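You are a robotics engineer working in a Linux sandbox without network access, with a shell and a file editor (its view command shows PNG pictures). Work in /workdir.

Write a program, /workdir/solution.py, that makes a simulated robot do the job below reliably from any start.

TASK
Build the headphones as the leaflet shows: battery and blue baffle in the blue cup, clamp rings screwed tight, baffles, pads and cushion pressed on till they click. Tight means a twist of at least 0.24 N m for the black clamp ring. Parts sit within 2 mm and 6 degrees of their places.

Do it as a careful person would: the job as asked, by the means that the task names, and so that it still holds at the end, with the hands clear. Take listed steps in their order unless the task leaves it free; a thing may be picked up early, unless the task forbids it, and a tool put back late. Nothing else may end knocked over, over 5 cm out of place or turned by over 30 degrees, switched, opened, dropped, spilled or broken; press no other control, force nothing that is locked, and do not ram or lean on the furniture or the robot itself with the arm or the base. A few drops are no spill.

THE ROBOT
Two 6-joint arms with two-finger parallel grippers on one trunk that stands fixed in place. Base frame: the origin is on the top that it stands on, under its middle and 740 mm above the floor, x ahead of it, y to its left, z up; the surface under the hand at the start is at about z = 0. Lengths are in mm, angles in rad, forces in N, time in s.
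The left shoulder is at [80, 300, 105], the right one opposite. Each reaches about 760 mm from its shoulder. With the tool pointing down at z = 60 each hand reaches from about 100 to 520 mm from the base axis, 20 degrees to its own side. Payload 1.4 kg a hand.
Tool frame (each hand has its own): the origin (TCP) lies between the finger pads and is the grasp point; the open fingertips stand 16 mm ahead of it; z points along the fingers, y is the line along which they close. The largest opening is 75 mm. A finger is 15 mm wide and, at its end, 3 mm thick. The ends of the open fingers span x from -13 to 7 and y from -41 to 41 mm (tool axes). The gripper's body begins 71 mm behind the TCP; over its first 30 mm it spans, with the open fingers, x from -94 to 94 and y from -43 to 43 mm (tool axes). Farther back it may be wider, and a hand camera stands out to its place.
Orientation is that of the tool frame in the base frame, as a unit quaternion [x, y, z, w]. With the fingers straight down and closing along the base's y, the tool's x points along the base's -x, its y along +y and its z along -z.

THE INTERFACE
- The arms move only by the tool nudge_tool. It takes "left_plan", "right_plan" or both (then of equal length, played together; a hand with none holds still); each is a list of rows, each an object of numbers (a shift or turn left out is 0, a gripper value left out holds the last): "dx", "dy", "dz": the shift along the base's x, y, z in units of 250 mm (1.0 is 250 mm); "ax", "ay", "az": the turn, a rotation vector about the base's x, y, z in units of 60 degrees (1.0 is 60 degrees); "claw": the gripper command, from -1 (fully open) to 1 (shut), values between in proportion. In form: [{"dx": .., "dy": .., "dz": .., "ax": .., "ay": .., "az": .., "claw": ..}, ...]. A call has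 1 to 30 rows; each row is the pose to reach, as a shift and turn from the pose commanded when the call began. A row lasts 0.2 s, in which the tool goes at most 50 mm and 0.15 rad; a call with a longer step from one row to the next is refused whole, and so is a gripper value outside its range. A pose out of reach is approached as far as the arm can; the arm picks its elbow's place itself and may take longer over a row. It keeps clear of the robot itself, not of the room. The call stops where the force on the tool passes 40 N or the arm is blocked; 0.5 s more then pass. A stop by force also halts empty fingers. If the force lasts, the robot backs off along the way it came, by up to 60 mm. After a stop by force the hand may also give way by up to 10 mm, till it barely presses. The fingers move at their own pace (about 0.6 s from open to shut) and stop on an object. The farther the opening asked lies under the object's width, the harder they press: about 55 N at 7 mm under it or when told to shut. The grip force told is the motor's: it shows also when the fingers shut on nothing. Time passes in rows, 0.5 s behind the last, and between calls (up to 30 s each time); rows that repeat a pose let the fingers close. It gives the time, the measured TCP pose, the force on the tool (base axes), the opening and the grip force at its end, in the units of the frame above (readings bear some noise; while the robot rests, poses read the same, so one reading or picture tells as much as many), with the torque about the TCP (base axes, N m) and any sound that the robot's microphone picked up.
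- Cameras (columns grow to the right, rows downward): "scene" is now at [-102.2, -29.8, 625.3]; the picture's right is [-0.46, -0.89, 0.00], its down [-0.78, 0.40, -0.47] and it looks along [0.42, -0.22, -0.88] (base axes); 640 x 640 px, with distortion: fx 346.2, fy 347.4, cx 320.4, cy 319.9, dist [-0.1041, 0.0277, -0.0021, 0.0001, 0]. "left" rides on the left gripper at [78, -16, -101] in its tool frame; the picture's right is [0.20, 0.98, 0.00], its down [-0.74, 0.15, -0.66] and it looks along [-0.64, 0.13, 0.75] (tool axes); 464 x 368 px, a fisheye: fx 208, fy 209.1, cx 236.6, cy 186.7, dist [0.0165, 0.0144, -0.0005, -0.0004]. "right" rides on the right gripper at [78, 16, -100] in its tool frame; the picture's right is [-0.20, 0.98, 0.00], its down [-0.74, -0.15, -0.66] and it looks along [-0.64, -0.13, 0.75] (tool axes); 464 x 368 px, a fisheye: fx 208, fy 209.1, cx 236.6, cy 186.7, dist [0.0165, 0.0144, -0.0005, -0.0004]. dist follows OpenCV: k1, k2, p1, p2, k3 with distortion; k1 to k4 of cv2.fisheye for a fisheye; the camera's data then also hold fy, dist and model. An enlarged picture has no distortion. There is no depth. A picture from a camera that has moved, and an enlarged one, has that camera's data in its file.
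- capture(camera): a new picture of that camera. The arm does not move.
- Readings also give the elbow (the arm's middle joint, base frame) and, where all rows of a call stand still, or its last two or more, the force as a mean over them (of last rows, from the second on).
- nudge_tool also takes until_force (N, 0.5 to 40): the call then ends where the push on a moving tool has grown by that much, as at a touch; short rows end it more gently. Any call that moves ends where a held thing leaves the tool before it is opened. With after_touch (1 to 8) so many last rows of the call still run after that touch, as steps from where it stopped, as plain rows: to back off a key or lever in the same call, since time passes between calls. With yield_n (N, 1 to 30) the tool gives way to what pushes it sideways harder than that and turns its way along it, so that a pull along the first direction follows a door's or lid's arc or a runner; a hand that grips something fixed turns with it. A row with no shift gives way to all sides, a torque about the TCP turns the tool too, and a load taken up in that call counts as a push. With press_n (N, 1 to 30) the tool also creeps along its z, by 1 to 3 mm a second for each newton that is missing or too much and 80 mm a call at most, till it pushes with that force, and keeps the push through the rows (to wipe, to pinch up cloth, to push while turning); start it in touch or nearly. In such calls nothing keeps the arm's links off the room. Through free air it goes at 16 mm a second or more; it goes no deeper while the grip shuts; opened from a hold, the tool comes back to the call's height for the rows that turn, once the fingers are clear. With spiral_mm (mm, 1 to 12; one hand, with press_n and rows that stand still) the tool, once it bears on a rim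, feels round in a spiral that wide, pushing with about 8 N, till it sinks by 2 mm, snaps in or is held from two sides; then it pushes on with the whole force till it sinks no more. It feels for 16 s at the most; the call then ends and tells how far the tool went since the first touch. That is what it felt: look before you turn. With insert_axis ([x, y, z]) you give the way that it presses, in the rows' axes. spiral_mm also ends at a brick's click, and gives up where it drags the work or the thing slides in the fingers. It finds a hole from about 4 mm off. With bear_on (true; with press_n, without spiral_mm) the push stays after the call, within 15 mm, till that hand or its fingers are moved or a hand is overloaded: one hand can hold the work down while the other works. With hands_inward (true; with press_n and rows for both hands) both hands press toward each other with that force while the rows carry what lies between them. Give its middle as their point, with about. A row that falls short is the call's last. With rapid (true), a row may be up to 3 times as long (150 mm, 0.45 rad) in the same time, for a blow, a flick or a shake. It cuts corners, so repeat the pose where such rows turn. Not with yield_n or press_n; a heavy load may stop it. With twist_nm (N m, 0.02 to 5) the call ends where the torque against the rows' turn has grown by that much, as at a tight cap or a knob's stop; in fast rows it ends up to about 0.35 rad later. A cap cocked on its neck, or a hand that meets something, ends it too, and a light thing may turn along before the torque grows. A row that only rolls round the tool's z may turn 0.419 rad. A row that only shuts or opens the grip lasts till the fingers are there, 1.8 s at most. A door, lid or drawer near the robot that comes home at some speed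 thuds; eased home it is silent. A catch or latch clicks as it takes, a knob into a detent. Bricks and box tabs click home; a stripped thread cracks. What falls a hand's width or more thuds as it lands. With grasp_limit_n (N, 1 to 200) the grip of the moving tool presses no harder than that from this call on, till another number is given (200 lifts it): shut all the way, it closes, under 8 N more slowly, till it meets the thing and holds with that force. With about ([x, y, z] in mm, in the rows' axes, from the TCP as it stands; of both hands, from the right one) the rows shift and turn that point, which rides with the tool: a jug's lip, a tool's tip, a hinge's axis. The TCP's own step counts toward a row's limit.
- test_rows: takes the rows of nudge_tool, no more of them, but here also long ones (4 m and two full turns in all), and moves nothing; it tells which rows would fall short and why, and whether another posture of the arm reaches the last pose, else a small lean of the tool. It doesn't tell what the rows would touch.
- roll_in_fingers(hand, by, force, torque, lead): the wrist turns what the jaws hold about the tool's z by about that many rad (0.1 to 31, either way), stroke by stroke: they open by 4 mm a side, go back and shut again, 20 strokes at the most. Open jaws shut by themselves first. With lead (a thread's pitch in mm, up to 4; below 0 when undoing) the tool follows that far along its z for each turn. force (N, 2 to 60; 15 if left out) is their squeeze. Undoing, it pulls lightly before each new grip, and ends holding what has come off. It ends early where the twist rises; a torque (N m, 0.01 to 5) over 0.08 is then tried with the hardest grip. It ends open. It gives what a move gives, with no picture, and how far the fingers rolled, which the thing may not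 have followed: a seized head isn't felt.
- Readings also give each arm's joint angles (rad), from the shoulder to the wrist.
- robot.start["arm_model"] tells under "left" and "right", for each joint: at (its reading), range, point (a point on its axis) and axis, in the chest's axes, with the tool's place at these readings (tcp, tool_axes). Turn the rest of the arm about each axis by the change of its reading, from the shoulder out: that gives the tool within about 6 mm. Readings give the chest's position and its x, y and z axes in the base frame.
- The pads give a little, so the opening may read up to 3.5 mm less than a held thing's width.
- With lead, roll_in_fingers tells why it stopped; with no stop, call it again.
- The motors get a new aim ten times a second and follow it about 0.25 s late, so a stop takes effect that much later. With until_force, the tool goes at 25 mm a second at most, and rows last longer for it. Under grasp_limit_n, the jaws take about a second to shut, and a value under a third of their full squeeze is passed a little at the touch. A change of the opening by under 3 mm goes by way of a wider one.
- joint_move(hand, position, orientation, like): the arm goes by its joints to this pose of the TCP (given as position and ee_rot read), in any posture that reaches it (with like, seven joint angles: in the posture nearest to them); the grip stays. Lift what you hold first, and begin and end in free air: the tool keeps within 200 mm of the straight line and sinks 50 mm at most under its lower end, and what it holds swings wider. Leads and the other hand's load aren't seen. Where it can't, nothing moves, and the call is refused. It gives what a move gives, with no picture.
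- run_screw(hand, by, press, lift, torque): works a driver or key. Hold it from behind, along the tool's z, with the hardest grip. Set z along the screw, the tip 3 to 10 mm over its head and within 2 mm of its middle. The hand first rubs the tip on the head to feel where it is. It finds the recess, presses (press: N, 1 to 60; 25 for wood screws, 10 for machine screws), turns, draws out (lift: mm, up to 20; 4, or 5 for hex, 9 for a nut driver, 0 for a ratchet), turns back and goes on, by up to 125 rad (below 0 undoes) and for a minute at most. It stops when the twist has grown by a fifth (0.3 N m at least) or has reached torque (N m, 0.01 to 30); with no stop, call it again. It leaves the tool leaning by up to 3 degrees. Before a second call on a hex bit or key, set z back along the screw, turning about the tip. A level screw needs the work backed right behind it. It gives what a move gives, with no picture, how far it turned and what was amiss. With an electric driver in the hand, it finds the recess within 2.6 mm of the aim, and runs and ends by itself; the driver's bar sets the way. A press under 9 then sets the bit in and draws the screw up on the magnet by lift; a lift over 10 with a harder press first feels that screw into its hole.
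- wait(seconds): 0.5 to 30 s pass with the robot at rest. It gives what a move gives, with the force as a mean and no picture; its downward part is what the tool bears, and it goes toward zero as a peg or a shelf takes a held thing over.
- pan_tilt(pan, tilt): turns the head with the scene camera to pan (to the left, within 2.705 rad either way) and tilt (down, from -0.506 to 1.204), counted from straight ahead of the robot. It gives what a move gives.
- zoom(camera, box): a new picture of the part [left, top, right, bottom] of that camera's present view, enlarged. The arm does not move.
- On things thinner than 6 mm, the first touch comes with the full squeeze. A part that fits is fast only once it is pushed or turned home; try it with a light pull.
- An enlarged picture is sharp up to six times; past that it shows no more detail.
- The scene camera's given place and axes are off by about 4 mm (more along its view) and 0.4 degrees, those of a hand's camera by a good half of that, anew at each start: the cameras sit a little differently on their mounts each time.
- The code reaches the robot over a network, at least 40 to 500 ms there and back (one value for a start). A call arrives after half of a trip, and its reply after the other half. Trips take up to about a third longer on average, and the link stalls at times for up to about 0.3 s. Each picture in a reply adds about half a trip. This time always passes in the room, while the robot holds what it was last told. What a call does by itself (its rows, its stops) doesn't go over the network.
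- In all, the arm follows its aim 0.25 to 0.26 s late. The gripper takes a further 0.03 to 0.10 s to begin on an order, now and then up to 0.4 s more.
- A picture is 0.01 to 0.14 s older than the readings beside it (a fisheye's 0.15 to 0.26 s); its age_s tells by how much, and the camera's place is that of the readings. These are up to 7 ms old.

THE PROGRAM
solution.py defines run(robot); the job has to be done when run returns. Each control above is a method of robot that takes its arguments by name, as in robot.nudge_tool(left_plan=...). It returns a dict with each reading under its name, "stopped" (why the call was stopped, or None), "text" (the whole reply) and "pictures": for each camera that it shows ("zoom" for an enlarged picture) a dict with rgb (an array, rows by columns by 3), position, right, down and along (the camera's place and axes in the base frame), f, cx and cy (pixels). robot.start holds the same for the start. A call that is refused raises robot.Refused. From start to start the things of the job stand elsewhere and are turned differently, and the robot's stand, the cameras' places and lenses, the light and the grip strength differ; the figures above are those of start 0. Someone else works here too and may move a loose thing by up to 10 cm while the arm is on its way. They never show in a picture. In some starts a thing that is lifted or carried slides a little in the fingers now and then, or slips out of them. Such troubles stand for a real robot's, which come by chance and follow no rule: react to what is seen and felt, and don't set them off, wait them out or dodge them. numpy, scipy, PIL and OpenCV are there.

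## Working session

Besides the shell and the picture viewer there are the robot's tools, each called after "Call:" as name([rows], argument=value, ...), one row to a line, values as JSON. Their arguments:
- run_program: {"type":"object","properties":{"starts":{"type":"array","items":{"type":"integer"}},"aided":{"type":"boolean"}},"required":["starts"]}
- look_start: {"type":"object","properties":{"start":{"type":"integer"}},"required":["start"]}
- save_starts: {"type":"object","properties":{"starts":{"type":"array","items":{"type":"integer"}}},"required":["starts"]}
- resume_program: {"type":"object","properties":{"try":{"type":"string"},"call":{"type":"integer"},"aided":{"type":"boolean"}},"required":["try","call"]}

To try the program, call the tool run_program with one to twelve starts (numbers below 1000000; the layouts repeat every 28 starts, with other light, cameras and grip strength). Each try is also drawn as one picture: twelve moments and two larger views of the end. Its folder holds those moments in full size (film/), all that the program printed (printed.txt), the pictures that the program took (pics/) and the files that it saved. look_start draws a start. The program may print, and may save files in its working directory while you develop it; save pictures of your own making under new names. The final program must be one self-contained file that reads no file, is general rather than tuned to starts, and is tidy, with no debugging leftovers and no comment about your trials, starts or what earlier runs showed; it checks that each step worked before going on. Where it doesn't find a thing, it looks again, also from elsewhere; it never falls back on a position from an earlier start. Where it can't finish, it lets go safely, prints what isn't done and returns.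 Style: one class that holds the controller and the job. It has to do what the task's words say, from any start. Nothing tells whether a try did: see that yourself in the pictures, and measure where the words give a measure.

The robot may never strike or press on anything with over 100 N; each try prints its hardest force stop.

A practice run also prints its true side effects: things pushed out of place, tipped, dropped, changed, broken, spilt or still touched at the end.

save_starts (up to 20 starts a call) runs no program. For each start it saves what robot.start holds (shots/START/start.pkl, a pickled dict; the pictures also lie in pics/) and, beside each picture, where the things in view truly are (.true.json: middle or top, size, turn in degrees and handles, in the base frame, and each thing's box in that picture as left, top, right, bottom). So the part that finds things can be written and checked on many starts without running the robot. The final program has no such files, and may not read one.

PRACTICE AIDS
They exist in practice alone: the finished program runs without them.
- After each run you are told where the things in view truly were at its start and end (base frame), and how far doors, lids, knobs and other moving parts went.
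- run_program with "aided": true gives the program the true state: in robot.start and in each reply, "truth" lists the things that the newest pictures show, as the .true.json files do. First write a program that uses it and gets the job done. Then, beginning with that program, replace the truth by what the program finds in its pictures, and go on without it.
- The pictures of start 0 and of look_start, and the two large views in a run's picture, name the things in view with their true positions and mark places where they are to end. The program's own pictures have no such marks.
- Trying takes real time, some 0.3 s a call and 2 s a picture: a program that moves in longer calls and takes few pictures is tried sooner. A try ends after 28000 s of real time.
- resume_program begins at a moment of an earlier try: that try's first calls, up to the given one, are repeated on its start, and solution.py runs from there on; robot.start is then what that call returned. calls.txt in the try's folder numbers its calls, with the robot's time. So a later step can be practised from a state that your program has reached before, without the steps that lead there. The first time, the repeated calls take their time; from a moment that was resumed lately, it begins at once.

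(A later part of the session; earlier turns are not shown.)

```bash
cd /workdir && sed -n 95,260p old/src1/50_arm.py; echo ------; cat dev/core.py; echo ------; cat dev/lab.py dev/truths.py dev/vm.py dev/lg dev/mont.py
```

```text
            if reply['stopped'] or any('out of reach' in key for key in reply):
                arm.aim, arm.adrift = forward(arm.chain, arm.q), True
                return False
        return True

    def follow(self, arm, path, opening=None, **options):
        """Takes the joints along a path, each led by as much as friction holds it back."""
        commands, last = [], arm.q
        for q in path:
            arm.lead = np.clip(arm.lead + (q - last) / .0008, -1, 1)
            commands.append(q + arm.lead * SLACK * .7)
            last = q
        return self.command(arm, np.array(commands), opening, **options)

    def line(self, arm, start, end, speed, near):
        """Joint path of a straight move at speed mm a row, slowing at its end."""
        step = change(start, end)
        count = int(np.ceil(norm(step * LEVER) / speed * 1.5))
        shares = np.sin(np.arange(1, count + 1) / count * pi / 2)
        return self.joints(arm, np.array([moved(start, step * share) for share in shares]), near)[0]

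    def glide(self, arm, T, speed=12, opening=None, **options):
        return self.follow(arm, self.line(arm, self.tool(arm), T, speed, arm.q), opening, **options)

    def route(self, arm, goal, height, start=None):
        """Joint path up to a height of the tool, across and down to the joint angles goal."""
        start = arm.q if start is None else start
        ends = self.tool(arm, np.array([start, goal]))
        raised = ends.copy()
        raised[:, 2, 3] = np.maximum(ends[:, 2, 3], height)
        tops = np.clip(self.joints(arm, raised, np.array([start, goal]))[0], *(arm.chain.limits + [.02, -.02]).T)
        between = np.linspace(*tops, 20)
        lengths = norm(change(self.tool(arm, between[:-1]), self.tool(arm, between[1:])) * LEVER * [1, 1, 1, 2, 2, 2],
                       axis=1)
        count = int(lengths.sum() / 36 * 1.3) + 1
        shares = np.arange(1, count + 1) / count
        shares = (shares + (1 - np.cos(shares * pi)) / 2) / 2
        across = tops[0] + shares[:, None] * (tops[1] - tops[0])
        level = self.tool(arm, across)
        level[:, 2, 3] = raised[0, 2, 3] + shares * (raised[1, 2, 3] - raised[0, 2, 3])
        across, room = self.joints(arm, level, across)
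        up, down = (np.linspace(a, b, 2 + int(rise / 20))[1:] for a, b, rise in
                    zip((start, tops[1]), (tops[0], goal), (raised - ends)[:, 2, 3]))
        return np.clip(np.vstack([up, across, down]), *(arm.chain.limits + [.02, -.02]).T)

    def travel(self, arm, T, height, opening=None):
        """Goes to a tool pose by way of free air."""
        goal, room = self.joints(arm, T)
        if room < 0 or not self.follow(arm, self.route(arm, goal, height), opening):
            raise Setback(f'the {arm.name} arm did not get to its goal')
        if arm.adrift:
            self.anchor(arm)

    def settle(self, arm, T, tolerance=.4, tries=4):
        """Creeps to a tool pose until the fingertips are within tolerance of their place."""
        goal = self.joints(arm, T, arm.q)[0]
        for _ in range(tries):
            miss = carry(self.tool(arm), TIP) - carry(T, TIP)
            if norm(miss * [1, 1, .6]) < tolerance:
                return True
            self.follow(arm, [goal, goal])
        return False

    def jaws(self, arm, opening, **options):
        """Moves the fingers alone."""
        row = {'claw': float(1 - np.clip(opening, 0, 75) / 37.5)}
        return self.call('nudge_tool', **{arm.name + '_plan': [row]}, **options)

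    # ------------------------------------------------------------ looking

    def look(self, arm, point=None, radius=None):
        """A picture from a hand: all of it, or enlarged on a ball round a point."""
        T = self.tool(arm)
        view = Record(lens=arm.lens, pose=T @ arm.mount, rgb=arm.lens['rgb'])
        view = self.picture(arm.name, view, point, radius)
        opening = arm.opening
        view.blockers = [lambda points: hand_distance(carry(inv(T), points), opening) - .6]
        return view

    def picture(self, camera, view, point, radius):
        if point is None:
            lens = self.call('capture', camera=camera)['pictures'][camera]
        else:
            size = np.array(view.rgb.shape[1::-1])
            half = min(radius * view.lens['f'] / norm(point - view.pose[:3, 3]), size.min() / 2)
            middle = np.clip(project(view, point), half, size - half)
            box = np.r_[middle - half, middle + half].round().astype(int).tolist()
            lens = self.call('zoom', camera=camera, box=box)['pictures']['zoom']
        rgb = cv2.GaussianBlur(lens['rgb'].astype(np.float32), (0, 0), .7)
        return Record(lens=lens, pose=view.pose, rgb=rgb, blockers=[])

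    def find_fingers(self, arm):
        """Corrects the camera's place on the hand by where it sees the open fingertips."""
        T = self.tool(arm)
        view = self.look(arm, carry(T, np.array([0, 0, 8.])), 52)
        rows = tip_outline(75)
        found = fit(view, lambda *_: rows, slide(view, lambda *_: rows, T, 30), spread(3, 3, 3, .003, .003, .003),
                    (5, 3, 2, 1.5), mean=T)
        if found.score > .7:
            arm.mount = inv(found.pose) @ view.pose
        return found.score > .7

    def fix(self, arm, view, model, T, reach=0, least=.6):
        """Corrects an arm's error by where a view of it shows a fixed shape whose true pose is T."""
        def seeming(error):
            return twist(inv(T) @ self.tool(arm) @ inv(self.tool(arm, error=error)) @ T)

        slope = np.array([seeming(arm.error + 1e-4 * step) for step in np.eye(15)]).T / 1e-4
        prior = slope @ arm.doubt @ slope.T
        starts = [T]
        if reach:
            starts.append(slide(view, model, T, reach))
        found = max((fit(view, model, start, prior * 4, mean=T) for start in starts), key=lambda f: f.score)
        if found.score < least or found.count < 30:
            return False
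        found = fit(view, model, found.pose, prior, (2, 1.5), mean=T)
        gain = arm.doubt @ slope.T @ inv(prior)
        arm.error = arm.error + gain @ twist(inv(T) @ found.pose)
        arm.doubt = arm.doubt - gain @ (prior - inv(inv(prior) + found.info)) @ gain.T
        view.pose = self.tool(arm) @ arm.mount
        return True

    def forget(self, arm, share=1.):
        """The local part of an arm's error changes as the arm moves: lets go of a share of it."""
        keep = np.r_[np.ones(9), np.full(6, 1 - share)]
        arm.error = arm.error * keep
        arm.doubt = arm.doubt * np.outer(keep, keep) + spread(*self.ERROR_SIGMAS) * (1 - keep ** 2)

    def cup_pose(self, colour):
        return self.frame @ pose(CUP_AT[colour])

------
import glob,pickle,sys,os
_src=''.join(open(f).read() for f in sorted(glob.glob('/workdir/src/*.py')))
import linecache; linecache.cache['SRC']=(len(_src),None,_src.splitlines(True),'SRC'); exec(compile(_src,'SRC','exec'))
from mont import mont
np.set_printoptions(precision=2,suppress=True,linewidth=220)
def V(c):
    v=Record(lens={k:c[k] for k in c if k!='rgb'},raw=c['rgb'],rgb=cv2.GaussianBlur(c['rgb'].astype(np.float32),(0,0),.7),pose=axes_pose(c['position'],[c['right'],c['down'],c['along']]),blockers=[])
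    return v
def drawv(v,items,scale=1.5,flip=True):
    im=cv2.resize(np.clip(getattr(v,'raw',v.rgb),0,255).astype(np.uint8),None,fx=scale,fy=scale,interpolation=cv2.INTER_CUBIC)
    for m,T in items:
        rows=m(v,T) if callable(m) else outline(v,m,T)
        if not len(rows): continue
        for u,w in zip((project(v,carry(T,rows[:,:3]))+.5)*scale-.5,rows[:,6:9]): cv2.circle(im,(int(u[0]*16),int(u[1]*16)),12,(0,255,0) if w.any() else (255,0,255),-1,cv2.LINE_AA,4)
    return np.ascontiguousarray(im[::-1,::-1]) if flip else im
def loadv(tag):
    C=[]
    for n in(2,22,23,14):
        for p in pickle.load(open(f'/workdir/runs/006_start{n}/data.pkl','rb'))['pics']:
            if tag in p['tag']: v=V(p); v.n=n; v.P=p['P']; v.tag=p['tag']; v.true=[t for t in p['truth'] if norm(np.array(t['centre'])-p['P'])<3]; C.append(v)
    return C
def bundle(C,build,g,free,its=6,prior=spread(20,20,20,.1,.1,.1),reaches=(4,3,2,2,1.5,1.5,1.5,1.5,1.5,1.5),quiet=False):
    """C: views with .T ; build(g dict)->shape"""
    g=dict(g); ng=len(free); h=np.array([.01]*3+[1e-4]*3)
    def pts(m,v,T,idx,flip):
        e=m.edges[idx]; sight=unit(e[:,:3]-carry(inv(T),v.pose[:3,3])); side=unit(np.cross(e[:,3:6],sight))*flip
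        return e[:,:3]+e[:,12:13]*side
    for it in range(its):
        n=ng+6*len(C); A=np.zeros((n,n)); B=np.zeros(n); rs=[]; m=build(g); ms=[]
        for k in free:
            for d in(.002,-.002,.0002,-.0002):
                mm=build({**g,k:g[k]+d})
                if len(mm.edges)==len(m.edges): break
            ms.append((mm,d))
        for k,v in enumerate(C):
            T=v.T; rows=outline(v,m,T,2000); U,N,ok=find_edges(v,rows,T,reaches[it]); rows,U,N=rows[ok],U[ok],N[ok]
            e=m.edges; sight=unit(e[:,:3]-carry(inv(T),v.pose[:3,3])); side=unit(np.cross(e[:,3:6],sight)); fl=np.where(dot(side,e[:,6:9]+e[:,9:12])<0,-1,1)[:,None]
            from scipy.spatial import cKDTree
            idx=cKDTree(e[:,:3]+e[:,12:13]*side*fl).query(rows[:,:3])[1]
            f=lambda x,mm:dot(project(v,carry(T@pose(x[:3],x[3:]),pts(mm,v,T,idx,fl[idx])))-U,N)
            z=np.zeros(6); r=f(z,m); J=np.stack([(f(z,mm)-r)/d for mm,d in ms]+[(f(np.eye(6)[j]*h[j],m)-r)/h[j] for j in range(6)],1)
            w=1/(1+(r/max(reaches[it]/3,.5))**2); I=np.r_[:ng,ng+6*k:ng+6*k+6]
            A[np.ix_(I,I)]+=J.T@(J*w[:,None]); B[I]+=J.T@(w*r); rs.append(r)
        A+=np.diag(np.r_[np.ones(ng)*2,np.tile(1/np.diag(prior),len(C))]); x=-np.linalg.solve(A,B)
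        for j,k in enumerate(free): g[k]+=x[j]
        for k,v in enumerate(C): v.T=v.T@pose(x[ng+6*k:ng+6*k+3],x[ng+6*k+3:ng+6*k+6])
    sd=np.sqrt(np.diag(inv(A))[:ng])
    print(', '.join('%s=%.2f(%.2f)'%(k,g[k],s) for k,s in zip(free,sd)),'med',np.median(abs(np.concatenate(rs))).round(3)); return g
def multi(v,m,T,prior,starts,reach=50):
    o=[fit(v,m,slide(v,m,T@s,reach),prior,most=150) for s in starts]; b=max(o,key=lambda f:f.score)
    return fit(v,m,b.pose,prior,(3,2,1.5))
def bundle2(C,build,g,free,reaches=(5,4,3,2,2,1.5,1.5,1.5),sig=(1.,1,1,.004,.004,1e-4),common=(5,5,5,.003,.003,1e-4),only=None):
    """views carry .T0 (nominal pose of the shape); poses = T0 * (common + own)"""
    from scipy.spatial import cKDTree
    g=dict(g); ng=len(free); h=np.array([.01]*3+[1e-4]*3); X=np.array([getattr(v,'x',np.zeros(6)) for v in C]); c=X.mean(0); W=1/np.square(sig); g={k:x+.0137 for k,x in g.items()}
    def pts(m,v,T,idx,flip):
        e=m.edges[idx]; sight=unit(e[:,:3]-carry(inv(T),v.pose[:3,3])); return e[:,:3]+e[:,12:13]*unit(np.cross(e[:,3:6],sight))*flip
    for reach in reaches:
        n=ng+6+6*len(C); A=np.zeros((n,n)); B=np.zeros(n); rs=[]; m=build(g); ms=[]
        for k in free:
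            for d in(.002,-.002,.0002,-.0002):
                mm=build({**g,k:g[k]+d})
                if len(mm.edges)==len(m.edges): break
            ms.append((mm,d))
        for k,v in enumerate(C):
            P=lambda x:v.T0@pose(x[:3],x[3:]); T=P(X[k]); rows=outline(v,m,T,2000); U,N,ok=find_edges(v,rows,T,reach); rows,U,N=rows[ok],U[ok],N[ok]
            e=m.edges; sight=unit(e[:,:3]-carry(inv(T),v.pose[:3,3])); side=unit(np.cross(e[:,3:6],sight)); fl=np.where(dot(side,e[:,6:9]+e[:,9:12])<0,-1,1)[:,None]
            idx=cKDTree(e[:,:3]+e[:,12:13]*side*fl).query(rows[:,:3])[1]
            f=lambda x,mm:dot(project(v,carry(P(X[k]+x),pts(mm,v,T,idx,fl[idx])))-U,N)
            z=np.zeros(6); r=f(z,m); J=np.stack([(f(z,mm)-r)/d for mm,d in ms]+[(f(np.eye(6)[j]*h[j],m)-r)/h[j] for j in range(6)],1)
            w=.3/(1+(r/max(reach/3,.5))**2); o=ng+6+6*k; I=np.r_[:ng,o:o+6]; A[np.ix_(I,I)]+=J.T@(J*w[:,None]); B[I]+=J.T@(w*r); rs.append(r)
            Jp=np.c_[-np.eye(6),np.eye(6)]; I=np.r_[ng:ng+6,o:o+6]; A[np.ix_(I,I)]+=Jp.T@(Jp*W[:,None]); B[I]+=Jp.T@(W*(X[k]-c))
        A[:ng,:ng]+=np.eye(ng); A[ng:ng+6,ng:ng+6]+=np.diag(1/np.square(common)); B[ng:ng+6]+=c/np.square(common); x=-np.linalg.solve(A,B)
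        for j,k in enumerate(free): g[k]+=x[j]
        c=c+x[ng:ng+6]; X=X+x[ng+6:].reshape(-1,6)
    for v,x in zip(C,X): v.x=x; v.T=v.T0@pose(x[:3],x[3:])
    sd=np.sqrt(np.diag(inv(A))[:ng]); print(', '.join('%s=%.2f(%.2f)'%(k,g[k],s) for k,s in zip(free,sd)),'med',np.median(abs(np.concatenate(rs))).round(3),'common',c*[1,1,1,57,57,57],'sd',X.std(0)*[1,1,1,57,57,57]); return g
def section(C,rr,zz,path,scale=14,near=None):
    """edge evidence for circles (r,z) about the shape's axis"""
    a=np.linspace(0,2*pi,120,endpoint=False); R,Z=np.meshgrid(rr,zz); S=np.zeros(R.shape)
    for v in C:
        P=np.stack([R[...,None]*np.cos(a),R[...,None]*np.sin(a),Z[...,None]+0*a],-1); u=project(v,carry(v.T,P)); t=unit(np.roll(u,-1,2)-np.roll(u,1,2)); n=np.stack([t[...,1],-t[...,0]],-1)
        d=norm(sample(v.rgb,u+.6*n)-sample(v.rgb,u-.6*n),axis=-1); S+=np.sqrt(np.minimum(d,40)).mean(-1)
    S=(S-S.min())/np.ptp(S); k=scale*(rr[1]-rr[0]); im=cv2.applyColorMap(cv2.resize((S[::-1]**1.5*255).astype(np.uint8),None,fx=k,fy=k,interpolation=cv2.INTER_CUBIC),cv2.COLORMAP_INFERNO)
    for r in range(int(np.ceil(rr[0]/5))*5,int(rr[-1]),5): x=int((r-rr[0])*scale+k/2); cv2.line(im,(x,0),(x,im.shape[0]),(90,90,90)); cv2.putText(im,str(r),(x+2,12),0,.4,(255,255,255))
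    for z in range(int(np.ceil(zz[0]/5))*5,int(zz[-1]),5): y=int((zz[-1]-z)*scale+k/2); cv2.line(im,(0,y),(im.shape[1],y),(90,90,90)); cv2.putText(im,str(z),(2,y-2),0,.4,(255,255,255))
    cv2.imwrite(path,im)
------
from core import *
import time,traceback
DOWN=np.diag([-1.,1,-1,1])
def down(p,yw=0,pitch=0): return pose(p)@yaw(yw)@pose(turn=[0,-pitch,0])@DOWN
class Lab(HeadphoneBuilder):
    def __init__(s,robot):
        s.log=[]; s.views=[]; s.truth=robot.start.get('truth'); s.n=int(os.getcwd().split('start')[-1].split('_')[0]); s.f=open('log.txt','w')
        super().__init__(robot)
    def p(s,*a): print('[%d %.0f]'%(len(s.log),s.readings['time_s']),*a,file=s.f,flush=True)
    def call(s,c,**k):
        r=super().call(c,**k)
        if r.get('truth'): s.truth=r['truth']
        s.log.append(dict(c=c,k=k,r={a:b for a,b in r.items() if a!='pictures'},q=[a.q for a in s.arms],aim=[a.aim for a in s.arms]))
        known=('time_s','left_','right_','chest','head','text','pictures','truth','stopped')
        ex={a:b for a,b in r.items() if not a.startswith(known) and 'joints allow' not in a and 'times; it has' not in a}
        if ex or r.get('stopped'): s.p('  !',c,r.get('stopped'),ex)
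        return r
    def picture(s,camera,view,point,radius):
        v=super().picture(camera,view,point,radius); v.i=len(s.log); v.raw=v.lens['rgb']
        arm=[a for a in s.arms if a.name==camera]
        s.views.append(dict(i=v.i,cam=camera,pose=v.pose,lens={k:x for k,x in v.lens.items() if k!='rgb'},tag=getattr(s,'tag',''),**(dict(q=arm[0].q,tool=s.tool(arm[0]),mount=arm[0].mount,opening=arm[0].opening,error=arm[0].error) if arm else {})))
        return v
    def show(s,v,items,tag=''): cv2.imwrite('v%03d_%s.jpg'%(v.i,tag),drawv(v,items,1)[...,::-1],[1,90])
    def find(s,name): return [t for t in s.truth if name in t['name']]
    def save(s): pickle.dump(dict(log=s.log,views=s.views,frame=s.frame,arms=[dict(error=a.error,doubt=a.doubt,mount=a.mount) for a in s.arms],model=s.robot.start.get('arm_model')),open('data.pkl','wb'))

def loadrun(name):
    d='/workdir/runs/'+name; D=Record(**pickle.load(open(d+'/data.pkl','rb'))); D.dir=d; D.n=int(name.split('start')[-1].split('_')[0])
    D.chains=[make_chain(D.model[h],np.array([0,0,105.])) for h in('left','right')]; return D
def getv(D,m):
    f=sorted(glob.glob(D.dir+'/pics/*.png'),key=lambda f:int(os.path.basename(f).split('_')[0]))[-len(D.views):][[x['i'] for x in D.views].index(m['i'])]; raw=cv2.imread(f)[...,::-1].copy()
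    v=Record(**m); v.raw=raw; v.rgb=cv2.GaussianBlur(raw.astype(np.float32),(0,0),.7); v.blockers=[]
    if 'tool' in m: v.blockers=[lambda p:hand_distance(carry(inv(m['tool']),p),m['opening'])-.6]
    return v
import pickle,numpy as np,json,glob
def truths(n):
    T={}
    for f in glob.glob(f'/workdir/shots/{n}/**/*.true.json',recursive=True):
        d=json.load(open(f)); d=d if isinstance(d,list) else d.get('things',d)
        for t in d: T[(t['name'],tuple(t['centre']))]=t
    T=list(T.values()); B=[t for t in T if 'board' in t['name']]; F=[t for t in T if 'frame' in t['name']]; b=[t for t in T if 'battery' in t['name']]
    F=np.array(F[0]['centre'][:2]) if F else np.array(B[0]['centre'][:2])+[8,0] if B else np.array(b[0]['centre'][:2])+[130,-150]
    return F,T
import sys,glob,cv2; sys.path.insert(0,'/workdir/dev')
from mont import mont
d=sys.argv[1]; pats=sys.argv[2].split(','); cols=int(sys.argv[3]) if len(sys.argv)>3 else 4; size=int(sys.argv[4]) if len(sys.argv)>4 else 380
fs=[f for p in pats for f in sorted(glob.glob('/workdir/runs/%s/v%s*.jpg'%(d,p)))]
mont([cv2.imread(f) for f in fs],cols,'/tmp/a.png',size=size,labels=[f.split('/')[-1][:-4] for f in fs],bgr=True)
#!/bin/bash
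grep -v "${2:- fix True\|place cost}" /workdir/runs/$1*/log.txt | sed 's/\.0,/,/g; s/\.0)/)/g; s/\.0]/]/g; s/  */ /g; s/\. / /g; s/\[ /[/g' | cut -c1-${3:-200}
import cv2,numpy as np
def mont(ims,cols,path,size=None,labels=None,bgr=False):
    if size: ims=[cv2.resize(i,(size,int(size*i.shape[0]/i.shape[1])),interpolation=cv2.INTER_AREA) for i in ims]
    H=max(i.shape[0] for i in ims); W=max(i.shape[1] for i in ims); rows=-(-len(ims)//cols)
    M=np.zeros((rows*H,cols*W,3),np.uint8)
    for k,i in enumerate(ims):
        y,x=k//cols*H,k%cols*W; M[y:y+i.shape[0],x:x+i.shape[1]]=i if bgr else i[...,::-1]
        if labels: cv2.putText(M,str(labels[k]),(x+4,y+16),0,.5,(0,255,255),1,cv2.LINE_AA)
    cv2.imwrite(path,M)
```

```bash
cd /workdir && cat dev/exp5.py; echo -----; cat dev/exp13.py dev/exp12.py dev/exp9.py
```

```text
from exp4 import *
KP=np.array([90,90,90,10,10,10.])
class Y(X):
    def ck(b,k):
        st={a:v for a,v in b.__dict__.items() if a in('arms','parts','frame','extra')}; st['k']=k; st['model']=b.robot.start.get('arm_model')
        pickle.dump(st,open('/workdir/ck/%d_%.1f.pkl'%(b.n,b.readings['time_s']),'wb')); b.p('CK',k)
    @classmethod
    def make(cls,robot):
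        if robot.start['time_s']<1: b=cls(robot); b.setup(); return b,0
        b=cls.__new__(cls); b.log=[]; b.views=[]; b.truth=robot.start.get('truth'); b.n=int(os.getcwd().split('start')[-1].split('_')[0]); b.f=open('log.txt','w'); b.robot=robot; b.sounds=''
        fs=glob.glob('/workdir/ck/%d_*.pkl'%b.n); f=min(fs,key=lambda f:(round(abs(float(f.split('_')[-1][:-4])-robot.start['time_s']),1),-os.path.getmtime(f)))
        st=pickle.load(open(f,'rb')); k=st.pop('k'); robot.start['arm_model']=st.pop('model'); b.__dict__.update(st); b.read(robot.start); b.p('resumed',f,k)
        for p in b.parts: p.kind=KINDS[p.name]
        return b,k
    def park(b,arm):
        T=down([250,arm.side*np.clip(arm.side*b.frame[1,3]+470,300,450),120],0); T=down(T[:3,3],np.arctan2(*(T[:2,3]-arm.chain.base)[::-1]))
        if norm((b.tool(arm)-T)[:3,3])>30: b.travel(arm,T,120)
    def pick(b,part,goal,pitches=(0,-.2,.2,-.4,.4,-.6,.6),limit=200):
        o=b.options(part,goal,pitches)[0]; arm=o.arm; K=part.kind
        b.park([a for a in b.arms if a is not arm][0])
        if not arm.ready: b.calibrate(arm)
        G=part.pose@o.hold; b.travel(arm,pose([0,0,40])@G,100,75); b.tag=part.name
        v=b.look(arm,carry(part.pose,K.middle),K.radius+22); f=b.locate(v,part,part.pose,(6,6,2,.02,.02,.1),50,5); b.show(v,[(K.model,f.pose)],'see')
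        b.p('see',part.name,arm.name,'%.2f %.2f'%(o.cost,f.score),'pitch %.2f'%tilt(o.hold@DOWN),change(part.pose,f.pose)*D6); part.pose=f.pose
        G=part.pose@o.hold; b.glide(arm,pose([0,0,max(10,K.height-o.hold[2,3]+20)])@G,15,o.width+10); b.glide(arm,G,4); b.settle(arm,G,1,2); T=b.tool(arm)
        b.jaws(arm,0,grasp_limit_n=limit); H=inv(b.tool(arm))@part.pose; b.p(' at',twist(inv(G)@T)*D6,' grip',arm.opening,b.readings[arm.name+'_finger_force'])
        b.glide(arm,pose([0,0,20])@b.tool(arm),8); arm.held=H; b.inhand(arm,part); return arm,o
    def target(b,colour): return (CUP[colour],b.cup_pose(colour)) if colour else (BAND,b.frame@pose(APEX_AT))
    def hide(b,v,things):
        for m,P in things: v.blockers.append(lambda p,m=m,Pi=inv(P):distances(m,carry(Pi,p)).min(0)-.5)
    def inside(b,colour,but=None): return [(p.kind.model,p.pose) for p in b.parts if p.done==colour and p is not but]
    def sight(b,arm,part,colour,tag,share=.5):
        M,C=b.target(colour); K=part.kind; b.forget(arm,share); v=b.look(arm,C[:3,3]+[0,0,28],max(56,K.radius+15)); b.inhand(arm,part,v)
        P=b.tool(arm)@arm.held; bl=list(v.blockers); b.hide(v,[(K.model,P)]+b.inside(colour)); T=b.tool(arm)
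        ok=b.fix(arm,v,M,C,20 if share==1 else 0); P=b.tool(arm)@arm.held
        b.p(' fix',ok,change(T,b.tool(arm))*D6); v.blockers=bl; b.show(v,[(M,C),(K.model,P)],tag)
        return b.off(part,colour,P)
    def push(b,arm,forces,F=(0,0,-1),log=True):
        q=arm.q; J=forward(arm.chain,q,True)[1][:3]/1000; tau=J.T@np.array(F,float); g=tau/KP
        for f in forces:
            b.command(arm,np.array([q+g*f+np.sign(g)*SLACK*.5*(f>0)]*2)); r=b.readings
            if log: b.p('  push',f,change(b.tool(arm,q),b.tool(arm))*D6,r.get(arm.name+'_mean force'),r.get('sound',''))
    def relax(b,arm): b.command(arm,np.array([arm.q]*2)); arm.lead=np.zeros(6)
    def letgo(b,arm,part,colour,extra=6):
        P=b.tool(arm)@arm.held; b.relax(arm); b.jaws(arm,arm.opening+extra); b.glide(arm,pose([0,0,35])@b.tool(arm),8); b.jaws(arm,75); part.pose=P; part.done=colour; b.check(arm,part,colour)
    def check(b,arm,part,colour):
        M,C=b.target(colour); K=part.kind; b.forget(arm,.7); v=b.look(arm,C[:3,3]+[0,0,28],max(56,K.radius+15)); bl=list(v.blockers); b.hide(v,b.inside(colour))
        ok=b.fix(arm,v,M,C,10); v.blockers=list(bl); b.hide(v,[(M,C)]+b.inside(colour,part)); f=b.locate(v,part,part.pose,(2,2,2,.04,.04,.04),8,5); part.pose=f.pose
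        b.p('CHECK',ok,'%.2f'%f.score,b.off(part,colour,f.pose),[(t['name'],t['centre'],t['tilt']) for t in b.truth if norm(np.array(t['centre'][:2])-C[:2,3])<30]); b.show(v,[(M,C),(K.model,f.pose)],'check')
    def choose(b,name,colour):
        c=[p for p in b.parts if p.name==name and not p.done]; C=b.target(colour)[1]
        return min(c,key=lambda p:norm(p.pose[:3,3]-C[:3,3])+1000*(p.tilt>0))
    def lower(b,arm,part,colour,depth=1.5):
        e=part.kind.entry; T=b.over(arm,part,colour); b.glide(arm,pose([0,0,e+3])@T,4); b.sight(arm,part,colour,'pre'); T=b.aimfor(arm,part,colour,True)
        b.settle(arm,pose([0,0,e+2])@T,.5,2); b.state(arm,part,colour,'PRE'); b.glide(arm,pose([0,0,-depth])@T,1.5); b.state(arm,part,colour,'POST'); return T
STEPS=[('battery','blue'),('felt','blue'),('blue baffle','blue'),('driver','blue'),('grille','blue'),('ring','blue')]
def run(robot):
    b,k0=Y.make(robot)
    try:
        for k,(name,colour) in list(enumerate(STEPS))[k0:]:
            b.ck(k); part=b.choose(name,colour)
            if name=='ring': break
            arm,o=b.pick(part,b.seat_pose(part,colour)); T=b.lower(arm,part,colour,4 if name!='battery' else 1.5)
            b.p('SEEN',b.sight(arm,part,colour,'post'))
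            if 'baffle' in name: b.push(arm,[4,8,12,16,20,24,28,14,0]); b.p('SEEN',b.sight(arm,part,colour,'pressed'))
            b.letgo(arm,part,colour)
    except Exception: b.p(traceback.format_exc())
    finally: b.save()
-----
from exp12 import *
def run(robot):
    b,k0=R.make(robot)
    try:
        arm=b.arms[0]; b.frame=pose([1,-2,0])@b.frame@yaw(-.033); C=b.cup_pose('blue'); b.glide(arm,pose([0,0,40])@b.tool(arm),8); b.anchor(arm)
        for p in b.parts:
            if p.name=='ring' and p.pose[1,3]>0: p.pose=b.seat_pose(p,'blue'); p.done='blue'
        b.orbit(arm,C,'ring',h0=5)
        part=b.choose('pad','blue'); arm,o=b.pick(part,b.seat_pose(part,'blue')); T=b.over(arm,part,'blue'); b.glide(arm,pose([0,0,10])@T,4); b.p('pre',b.sight(arm,part,'blue','pre')); T=b.aimfor(arm,part,'blue',True)
        b.wiggle(arm,T,8,-1,.5,3,30); b.state(arm,part,'blue','POST'); b.p('SEEN',b.sight(arm,part,'blue','post'),b.tr('pad')); b.letgo(arm,part,'blue',8)
        az=np.arctan2(*(C[:2,3]-arm.chain.base)[::-1]); T=down(C[:3,3]+[0,0,57+16],az); b.travel(arm,pose([0,0,10])@T,100,75); b.glide(arm,pose([0,0,-3])@T,3); b.push(arm,[4,8,12,16,20,25,12,0]); b.glide(arm,pose([0,0,25])@T,8); b.check(arm,part,'blue'); b.ck(9)
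        b.orbit(arm,C,'pad',40,66,25)
        part=b.choose('cushion',None); arm,o=b.pick(part,b.seat_pose(part,None)); b.ck(10); T=b.over(arm,part,None); b.p('pre',b.sight(arm,part,None,'pre')); T=b.aimfor(arm,part,None,True)
        b.glide(arm,pose([-2,0,29])@T,3); b.glide(arm,pose([-2,0,22])@T,2); b.glide(arm,pose([1.5,0,21])@T,1); b.state(arm,part,None,'HOOK'); b.p('SEEN',b.sight(arm,part,None,'hook'))
        b.wiggle(arm,T,21,12,.5,2,20); b.state(arm,part,None,'MID'); b.glide(arm,pose([0,0,-2])@T,2); b.state(arm,part,None,'POST'); b.p('SEEN',b.sight(arm,part,None,'post'),b.tr('cushion'))
        b.push(arm,[4,8,12,16,20,10,0]); b.p('SEEN',b.sight(arm,part,None,'pressed'),b.tr('cushion')); b.letgo(arm,part,None,8); b.orbit(arm,b.frame@pose(APEX_AT),'cushion',15,70,5)
        part=b.choose('module','red'); arm,o=b.pick(part,b.seat_pose(part,'red')); b.lower(arm,part,'red',-1.5,3); b.letgo(arm,part,'red',3); b.orbit(arm,b.cup_pose('red'),'module',10)
    except Exception: b.p(traceback.format_exc()[-600:])
    finally: b.ck(11); b.save()
from exp10 import *
class R(Q):
    def regrip(b,arm,C,limit=200):
        b.relax(arm); b.jaws(arm,66); b.anchor(arm); T=b.tool(arm); T=down(C[:3,3]+[0,0,27.2+5+16],np.arctan2(-T[1,0],-T[0,0]))@pose([-.5,0,0]); Ts=b.arc(arm,T,C,1,.14)
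        if len(Ts)>1: b.drive(arm,Ts,np.zeros((len(Ts),3))); T=Ts[-1]
        b.settle(arm,T,1,2); b.jaws(arm,0,grasp_limit_n=limit); b.p('regrip',arm.opening,b.yaws(arm,C))
    def yaws(b,arm,C):
        b.look(arm,C[:3,3]+[0,0,28],56); y=[x[1] for x in b.tt()]; return y,'rel',round(np.degrees(wrap(np.radians(y[0]-y[1]))))
    def spin(b,arm,total,step,**o):
        q=arm.q[5]; n=int(round(abs(total)/step)); rows=[{'az':np.sign(total)*(k+1)*step/(pi/3)} for k in range(n)]
        r=b.call('nudge_tool',**{arm.name+'_plan':rows},**o); arm.aim=pose(arm.aim[:3,3])@yaw(np.sign(total)*n*step)@pose(-arm.aim[:3,3])@arm.aim
        if r['stopped']: arm.aim=forward(arm.chain,arm.q)
        return 'dq6 %.2f'%(arm.q[5]-q),r['left_torque'][2],b.lag(arm)[5].round()
def run(robot):
    b,k0=R.make(robot)
    try:
        arm=b.arms[0]; C=b.cup_pose('blue'); C=pose([3,1,0])@C
        b.regrip(arm,C)
        for tw in (.1,.15,.2,.25,.3):
            b.relax(arm); b.p('tw',tw,b.spin(arm,-.4,.04,twist_nm=tw),b.yaws(arm,C))
        b.relax(arm); b.p('back',b.spin(arm,.4,.04),b.yaws(arm,C))
        b.regrip(arm,C); b.p('slow',b.spin(arm,-1,.05),b.yaws(arm,C)); b.p('mid',b.spin(arm,-1,.14),b.yaws(arm,C)); b.p('fast',b.spin(arm,-1.2,.4),b.yaws(arm,C))
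        b.call('wait',seconds=15); b.p('wait',b.lag(arm),b.yaws(arm,C))
        b.relax(arm); b.jaws(arm,66); b.p('air',b.spin(arm,1,.1),b.spin(arm,-.4,.04),b.spin(arm,-.4,.04))
    except Exception: b.p(traceback.format_exc()[-600:])
    finally: b.ck(8); b.save()
from exp8 import *
class S(U):
    def tq(b,arm):
        r=b.readings; qc=inverse(arm.chain,arm.aim,arm.q)[0]; return 'z %.1f'%b.tool(arm)[2,3],'tq',r[arm.name+'_torque'],'F',r[arm.name+'_force'],'lag',((qc-arm.q)*1e3).round(0)
    def tt(b): return [(t['centre'],t['yaw']) for n in('clamp','blue baffle','frame') for t in b.find(n) if norm(np.array(t['centre'][:2])-b.frame[:2,3])<140]
def run(robot):
    b,k0=S.make(robot)
    try:
        arm=b.arms[0]; C=b.cup_pose('blue'); Ci=inv(C)
        part=b.choose('ring','blue'); arm,o=b.pick(part,b.seat_pose(part,'blue'),(0,)); T=b.lower(arm,part,'blue',0); b.p(b.tt()); b.ck(6)
        for stroke in range(5):
            T0=b.tool(arm); P=T0@arm.held; T0=pose(np.r_[C[:2,3]-P[:2,3],0])@T0; a=0
            while arm.q[5]>-1.5:
                Ts=[C@yaw(-(a+k*.1))@Ci@T0 for k in range(1,5)]; a+=.4; dz=b.tool(arm)[2,3]-T0[2,3]
                b.drive(arm,[pose([0,0,dz])@T for T in Ts],[[0,0,-3]]*4); b.look(arm,C[:3,3]+[0,0,28],56) if a%.8<.1 or a%.8>.7 else 0
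                b.p(stroke,'%.1f'%a,*b.tq(arm),b.tt() if b.log[-1]['c']=='zoom' else '')
                if abs(inverse(arm.chain,arm.aim,arm.q)[0][5]-arm.q[5])>.045: raise Exception('tight')
            b.relax(arm); b.jaws(arm,66); T1=b.tool(arm); T1=pose(np.r_[C[:2,3]-T1[:2,3],0])@T1; back=1.6-arm.q[5]
            b.drive(arm,[C@yaw(x)@Ci@T1 for x in np.linspace(0,back,25)],[[0,0,0]]*25); b.jaws(arm,0,grasp_limit_n=20); b.p('regrip',arm.opening,arm.q[5])
    except Exception: b.p(traceback.format_exc()[-200:])
    finally: b.save()
```

View /workdir/start0/pics/000_scene.png

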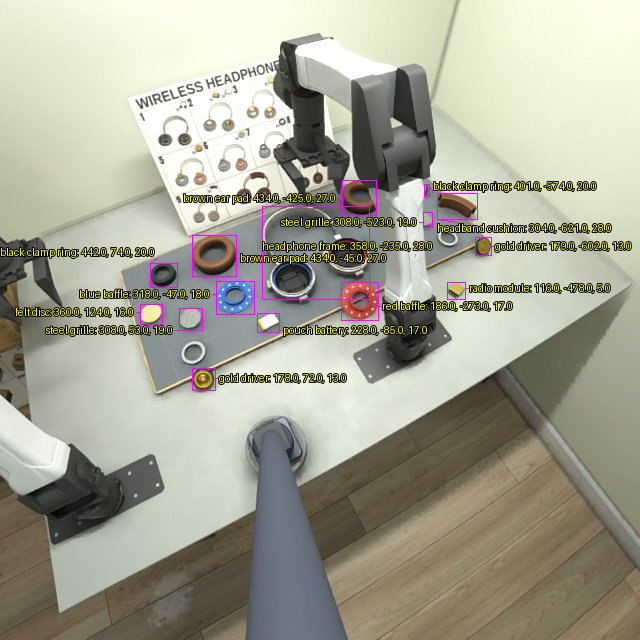

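```bash
cd /workdir && cat dev/exp4.py; echo -----; cat dev/exp8.py; echo ----; cat dev/exp10.py; sed -n 1,30p old/src1/50_arm.py
```

```text
from lab import *
NAMES={'battery':'battery','module':'module','felt':'felt','blue baffle':'blue baffle','red baffle':'red baffle','driver':'driver','grille':'grille','clamp':'ring','ear pad':'pad','cushion':'cushion'}
D6=np.array([1,1,1,57.3,57.3,57.3])
class X(Lab):
    def setup(b):
        T=b.robot.start['truth']; F=[t for t in T if 'frame' in t['name']][0]['centre']; b.frame=pose([F[0],F[1],12])
        for t in T:
            for k,n in NAMES.items():
                if k in t['name']:
                    K=KINDS[n]; P=pose(t['centre'])@yaw(np.radians(t['yaw'])+(pi/2 if n=='cushion' else 0))@pose([-K.middle[0],0,-t['size'][2]/2])
                    b.parts.append(Record(name=n,kind=K,pose=P,tilt=t['tilt'],done=False))
        for a in b.arms: b.anchor(a); a.ready=False
    def calibrate(b,arm):
        cs=sorted(CUP,key=lambda c:norm(b.cup_pose(c)[:2,3]-arm.chain.base))
        ok=False
        for k,(colour,yw,pitch,h) in enumerate([(cs[0],0,0,85),(cs[1],.7,.3,75),(cs[0],-.9,0,70)]):
            C=b.cup_pose(colour); az=np.arctan2(*(C[:2,3]-arm.chain.base)[::-1]); T=down(C[:3,3]+[0,0,h],az+yw,pitch); T=pose(T[:3,:3]@[-(h-60)*.4,0,0])@T
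            if b.joints(arm,T)[1]<.05: continue
            b.travel(arm,T,100,75)
            if not ok: ok=b.find_fingers(arm)
            b.forget(arm); v=b.look(arm,C[:3,3]+[0,0,22],80 if k==0 else 58); b.fix(arm,v,CUP[colour],C,100 if k==0 else 40)
        arm.ready=True; b.p('cal',ok,arm.error*([57]*6+[1]*6+[57]*3))
    def locate(b,v,part,T,sig,reach,tries=1):
        m=part.kind.model; prior=spread(*sig[:5],sig[5] if part.kind.symmetry<24 else 1e-4); rng=np.random.default_rng(1)
        T1=slide(v,m,T,reach) if reach else T
        S=[T1]+[T1@pose(rng.normal(size=3)*.7,rng.normal(size=3)*np.sqrt(np.diag(prior))[3:]*.7) for _ in range(tries-1)]
        f=max((fit(v,m,s,prior,mean=T,most=150) for s in S),key=lambda f:f.score)
        return fit(v,m,f.pose,prior,(3,2,1.5),mean=T)
    def pick(b,part,goal,pitches=(0,-.2,.2,-.4,.4,-.6,.6)):
        o=b.options(part,goal,pitches)[0]; arm=o.arm; K=part.kind
        if not arm.ready: b.calibrate(arm)
        other=[a for a in b.arms if a is not arm][0]
        if abs(b.tool(other)[1,3])<380: b.travel(other,down([250,other.side*450,120],other.side*.67),120)
        G=part.pose@o.hold; b.travel(arm,pose([0,0,40])@G,100,75); b.tag=part.name
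        v=b.look(arm,carry(part.pose,K.middle),K.radius+22); f=b.locate(v,part,part.pose,(6,6,2,.02,.02,.1),50,5); b.show(v,[(K.model,f.pose)],'see')
        b.p('see',part.name,arm.name,'%.2f %.2f'%(o.cost,f.score),change(part.pose,f.pose)*D6); part.pose=f.pose
        G=part.pose@o.hold; b.glide(arm,pose([0,0,10])@G,15,o.width+10); b.glide(arm,G,4); b.settle(arm,G,1,2); T=b.tool(arm)
        b.p(' at',twist(inv(G)@T)*D6); b.jaws(arm,0); H=inv(b.tool(arm))@part.pose; b.p(' grip',arm.opening,b.readings[arm.name+'_finger_force'],twist(inv(T)@b.tool(arm))*D6)
        b.glide(arm,pose([0,0,20])@b.tool(arm),8); arm.held=H; b.inhand(arm,part); return arm,o
    def inhand(b,arm,part,v=None):
        K=part.kind; P=b.tool(arm)@arm.held; own=v is None
        if own: v=b.look(arm,carry(P,K.middle),K.radius+12)
        f=b.locate(v,part,P,(1.5,1.5,1.5,.04,.04,.04),12 if own else 0,5 if own else 2); b.p(' held %.2f'%f.score,twist(inv(P)@f.pose)*D6)
        if own: b.show(v,[(K.model,f.pose)],'held')
        if f.score>.4: arm.held=inv(b.tool(arm))@f.pose
    def sight(b,arm,part,colour,tag,share=.5):
        C=b.cup_pose(colour); K=part.kind; b.forget(arm,share); v=b.look(arm,C[:3,3]+[0,0,28],56); b.inhand(arm,part,v)
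        P=b.tool(arm)@arm.held; Pi=inv(P); v.blockers.append(lambda p:distances(K.model,carry(Pi,p)).min(0)-.5); T=b.tool(arm)
        ok=b.fix(arm,v,CUP[colour],C,20 if share==1 else 0); P=b.tool(arm)@arm.held
        b.p(' fix',ok,change(T,b.tool(arm))*D6); v.blockers=[]; b.show(v,[(CUP[colour],C),(K.model,P)],tag)
        return b.off(part,colour,P)
    def off(b,part,colour,P):
        S=b.seat_pose(part,colour); t=twist(inv(S)@P)
        if part.kind.symmetry==24: R=inv(S)@P; t[3:]=np.cross([0,0,1],R[:3,2])
        elif part.kind.symmetry==2: t[5]=wrap(2*np.arctan2((inv(S)@P)[1,0],(inv(S)@P)[0,0]))/2
        return t*D6
    def aimfor(b,arm,part,colour,near=False):
        S=b.seat_pose(part,colour)
        if near:
            R=inv(S)@b.tool(arm)@arm.held; a=np.arctan2(R[1,0],R[0,0]); n=part.kind.symmetry
            return S@yaw(a if n==24 else round(a*n/2/pi)*2*pi/n)@inv(arm.held)
        Ts=S@b.turns(part)@inv(arm.held); c=b.strain(arm,pose([0,0,1.5])@Ts,part.kind.entry+14,arm.opening+3,part,True); b.p(' place cost',c.min())
        return Ts[c.argmin()]
    def over(b,arm,part,colour):
        T=b.aimfor(arm,part,colour); up=max(part.kind.entry+6,0); b.travel(arm,pose([0,0,up])@T,95)
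        b.p('over',b.sight(arm,part,colour,'over',1)); return b.aimfor(arm,part,colour,True)
    def state(b,arm,part,colour,tag): b.p(tag,b.off(part,colour,b.tool(arm)@arm.held),'F',b.readings[arm.name+'_force'],arm.opening)
    def wiggle(b,arm,T,z0,z1,r0,r1,n=24,per=5.):
        q=b.joints(arm,np.array([pose([0,0,z])@T for z in np.linspace(z0,z1,n)]),arm.q)[0]; J=forward(arm.chain,q[0],True)[1]; lev=norm(J[:2,3:5],axis=0)
        a=np.arange(n)*2*pi/per; r=np.linspace(r0,r1,n); w=np.zeros((n,6)); w[:,3]=np.cos(a)*(r/lev[0]+.005); w[:,4]=np.sin(a)*(r/lev[1]+.004); w[-1]=0
        lead=np.clip((q[-1]-q[0])/.002,-1,1)*SLACK*.7*[1,1,1,0,0,1]; b.command(arm,q+w+lead); arm.lead=lead/SLACK/.7
def run(robot):
    b=X(robot)
    try:
        b.setup()
        for name,colour in(('battery','blue'),('module','red')):
            part=[p for p in b.parts if p.name==name][0]
            if part.tilt: continue
            arm,o=b.pick(part,b.seat_pose(part,colour)); T=b.over(arm,part,colour); e=part.kind.entry; rng=np.random.default_rng(b.n)
            for k,mode in enumerate(('plain','plain','wig','wig','wig','spiral')):
                T=b.aimfor(arm,part,colour,True); b.glide(arm,pose([0,0,e+3])@T,4); b.sight(arm,part,colour,'pre'); T=b.aimfor(arm,part,colour,True)
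                if k>2: a=rng.uniform(0,7); T=pose([1.5*np.cos(a),1.5*np.sin(a),0])@T
                b.settle(arm,pose([0,0,e+2])@T,.5,2); b.state(arm,part,colour,'PRE '+mode)
                if mode=='plain': b.glide(arm,pose([0,0,-1.5])@T,1.5)
                if mode=='wig': b.wiggle(arm,T,e+1,-1.5,.5,3)
                if mode=='spiral':
                    r=b.call('nudge_tool',**{arm.name+'_plan':[{}]*3},press_n=6,spiral_mm=4,insert_axis=[0,0,-1]); b.p(r['text'][-600:]); arm.aim=forward(arm.chain,arm.q); arm.adrift=True
                b.state(arm,part,colour,'POST'); b.p('SEEN',b.sight(arm,part,colour,'post'))
            b.jaws(arm,arm.opening+6); b.glide(arm,pose([0,0,30])@b.tool(arm),8); part.pose=b.seat_pose(part,colour); b.anchor(arm)
    except Exception: b.p(traceback.format_exc())
    finally: b.save()
-----
from exp7 import *
class U(W):
    def tr(b,n): return [(t['centre'],t['tilt'],t['yaw'],{k:v for k,v in t.items() if k not in('centre','tilt','yaw','name','size','box','handles')}) for t in b.find(n) if norm(np.array(t['centre'][:2])-b.frame[:2,3])<140]
    def lower(b,arm,part,colour,z1=-2,r=4):
        e=part.kind.entry; T=b.over(arm,part,colour); b.glide(arm,pose([0,0,e+3])@T,4); b.p('pre',b.sight(arm,part,colour,'pre')); T=b.aimfor(arm,part,colour,True)
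        b.wiggle(arm,T,e+1,z1,.5,r,30); b.state(arm,part,colour,'POST'); b.p('SEEN',b.sight(arm,part,colour,'post')); return T
def run(robot):
    b,k0=U.make(robot)
    try:
        arm=b.arms[0]; b.orbit(arm,b.cup_pose('blue'),'orbit')
        part=b.choose('ring','blue'); arm,o=b.pick(part,b.seat_pose(part,'blue'),(0,)); T=b.lower(arm,part,'blue',1); b.p(b.tr('ring')); b.ck(6)
        for k in range(6):
            r=b.call('roll_in_fingers',hand=arm.name,by=5,force=15,torque=.3,lead=2); b.p(r['text'].split('right_elbow')[1][-500:],r[arm.name+'_torque'],b.tool(arm)[:3,3]); b.look(arm,b.cup_pose('blue')[:3,3]+[0,0,28],56); b.p(b.tr('ring'))
            if 'tight' in r['text'] or 'twist' in r['text']: break
    except Exception: b.p(traceback.format_exc())
    finally: b.save()
----
from exp9 import *
class Q(S):
    def arc(b,arm,T,C,sign,step=.1,lim=1.85):
        Ts=np.array([C@yaw(sign*a)@inv(C)@T for a in np.arange(0,4.6,step)]); qs=[arm.q]
        for X in Ts:
            q,room=b.joints(arm,X,qs[-1])
            if room<.03 or q[5]*sign>lim: break
            qs.append(q)
        return Ts[:len(qs)-1]
    def lag(b,arm): return (inverse(arm.chain,arm.aim,arm.q)[0]-arm.q)*1e3
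def run(robot):
    b,k0=Q.make(robot); F=[0,0,-10]
    try:
        arm=b.arms[0]; C=b.cup_pose('blue'); tight=0
        for stroke in range(6):
            b.relax(arm); b.jaws(arm,66); T=b.tool(arm); T=down(C[:3,3]+[0,0,30.5+5+16],np.arctan2(-T[1,0],-T[0,0]))@pose([-.5,0,0]); Ts=b.arc(arm,T,C,1,.14); b.drive(arm,Ts,np.zeros((len(Ts),3)))
            b.forget(arm,.7); v=b.look(arm,C[:3,3]+[0,0,28],56); b.hide(v,[(KINDS['ring'].model,C@pose([0,0,30]))]+b.inside('blue')); ok=b.fix(arm,v,CUP['blue'],C,15); T=Ts[-1]; b.settle(arm,T,1,2)
            b.jaws(arm,0,grasp_limit_n=20); b.p('regrip',ok,arm.opening,b.readings['left_finger_force'],twist(inv(T)@b.tool(arm))*D6,b.tt())
            T=b.tool(arm); Ts=b.arc(arm,T,C,-1,.02); b.drive(arm,[T]*2,[np.array(F)/2,F]); k=0
            while k<len(Ts)-1:
                n=1 if tight else 15; ks=np.arange(k+5,min(k+16,len(Ts)),5) if not tight else [k+1]
                if not len(ks): break
                k=ks[-1]; b.drive(arm,Ts[ks],[F]*len(ks)); L=b.lag(arm); r=b.readings
                if tight or k%45==0: b.p(stroke,'%.2f'%(k*.02),'z %.1f'%b.tool(arm)[2,3],r['left_torque'][2],L.round(0),'q6 %.3f'%arm.q[5])
                if L[5]<-28 or tight:
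                    tight+=1
                    if tight==1: b.p('rise',L.round(0),r['left_torque'])
                    if tight%5==1: b.look(arm,C[:3,3]+[0,0,28],56); b.p(b.tt())
                if L[5]<-75 or tight>22: raise Exception('tight')
    except Exception: b.p(traceback.format_exc()[-100:])
    finally: b.look(arm,C[:3,3]+[0,0,28],56); b.p(b.tt()); b.ck(7); b.save()
# ---------------------------------------------------------------- the controller and the job

class Setback(Exception):
    """A step didn't work; it is tried anew from a fresh look."""


class HeadphoneBuilder:
    # An arm's error is: joint offsets (6), a shift of its base (3), and a local rest at the tool (6).
    ERROR_SIGMAS = [.015] * 3 + [.05] * 3 + [5, 5, 3] + [.7] * 3 + [.003] * 3

    def __init__(self, robot):
        self.robot = robot
        self.readings = robot.start
        self.sounds = ''
        self.arms = [self.make_arm(name, side) for name, side in (('left', 1), ('right', -1))]
        self.read(robot.start)
        self.frame = None
        self.parts = []

    def make_arm(self, name, side):
        start = self.robot.start
        chain = make_chain(start['arm_model'][name], np.array(start['chest position']))
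        lens = start['pictures'][name]
        mount = inv(self.read_pose(name)) @ axes_pose(lens['position'], [lens[k] for k in ('right', 'down', 'along')])
        tie = np.eye(15)                    # the base shift makes up for most of what the offsets do to the tool
        tie[6:9, :6] = -forward(chain, chain.at, True)[1][:3]
        return Record(name=name, side=side, chain=chain, lens=lens, mount=mount, error=np.zeros(15),
                      doubt=tie @ spread(*self.ERROR_SIGMAS) @ tie.T, aim=None, adrift=True, q=None,
                      lead=np.zeros(6), opening=75., held=None)
```

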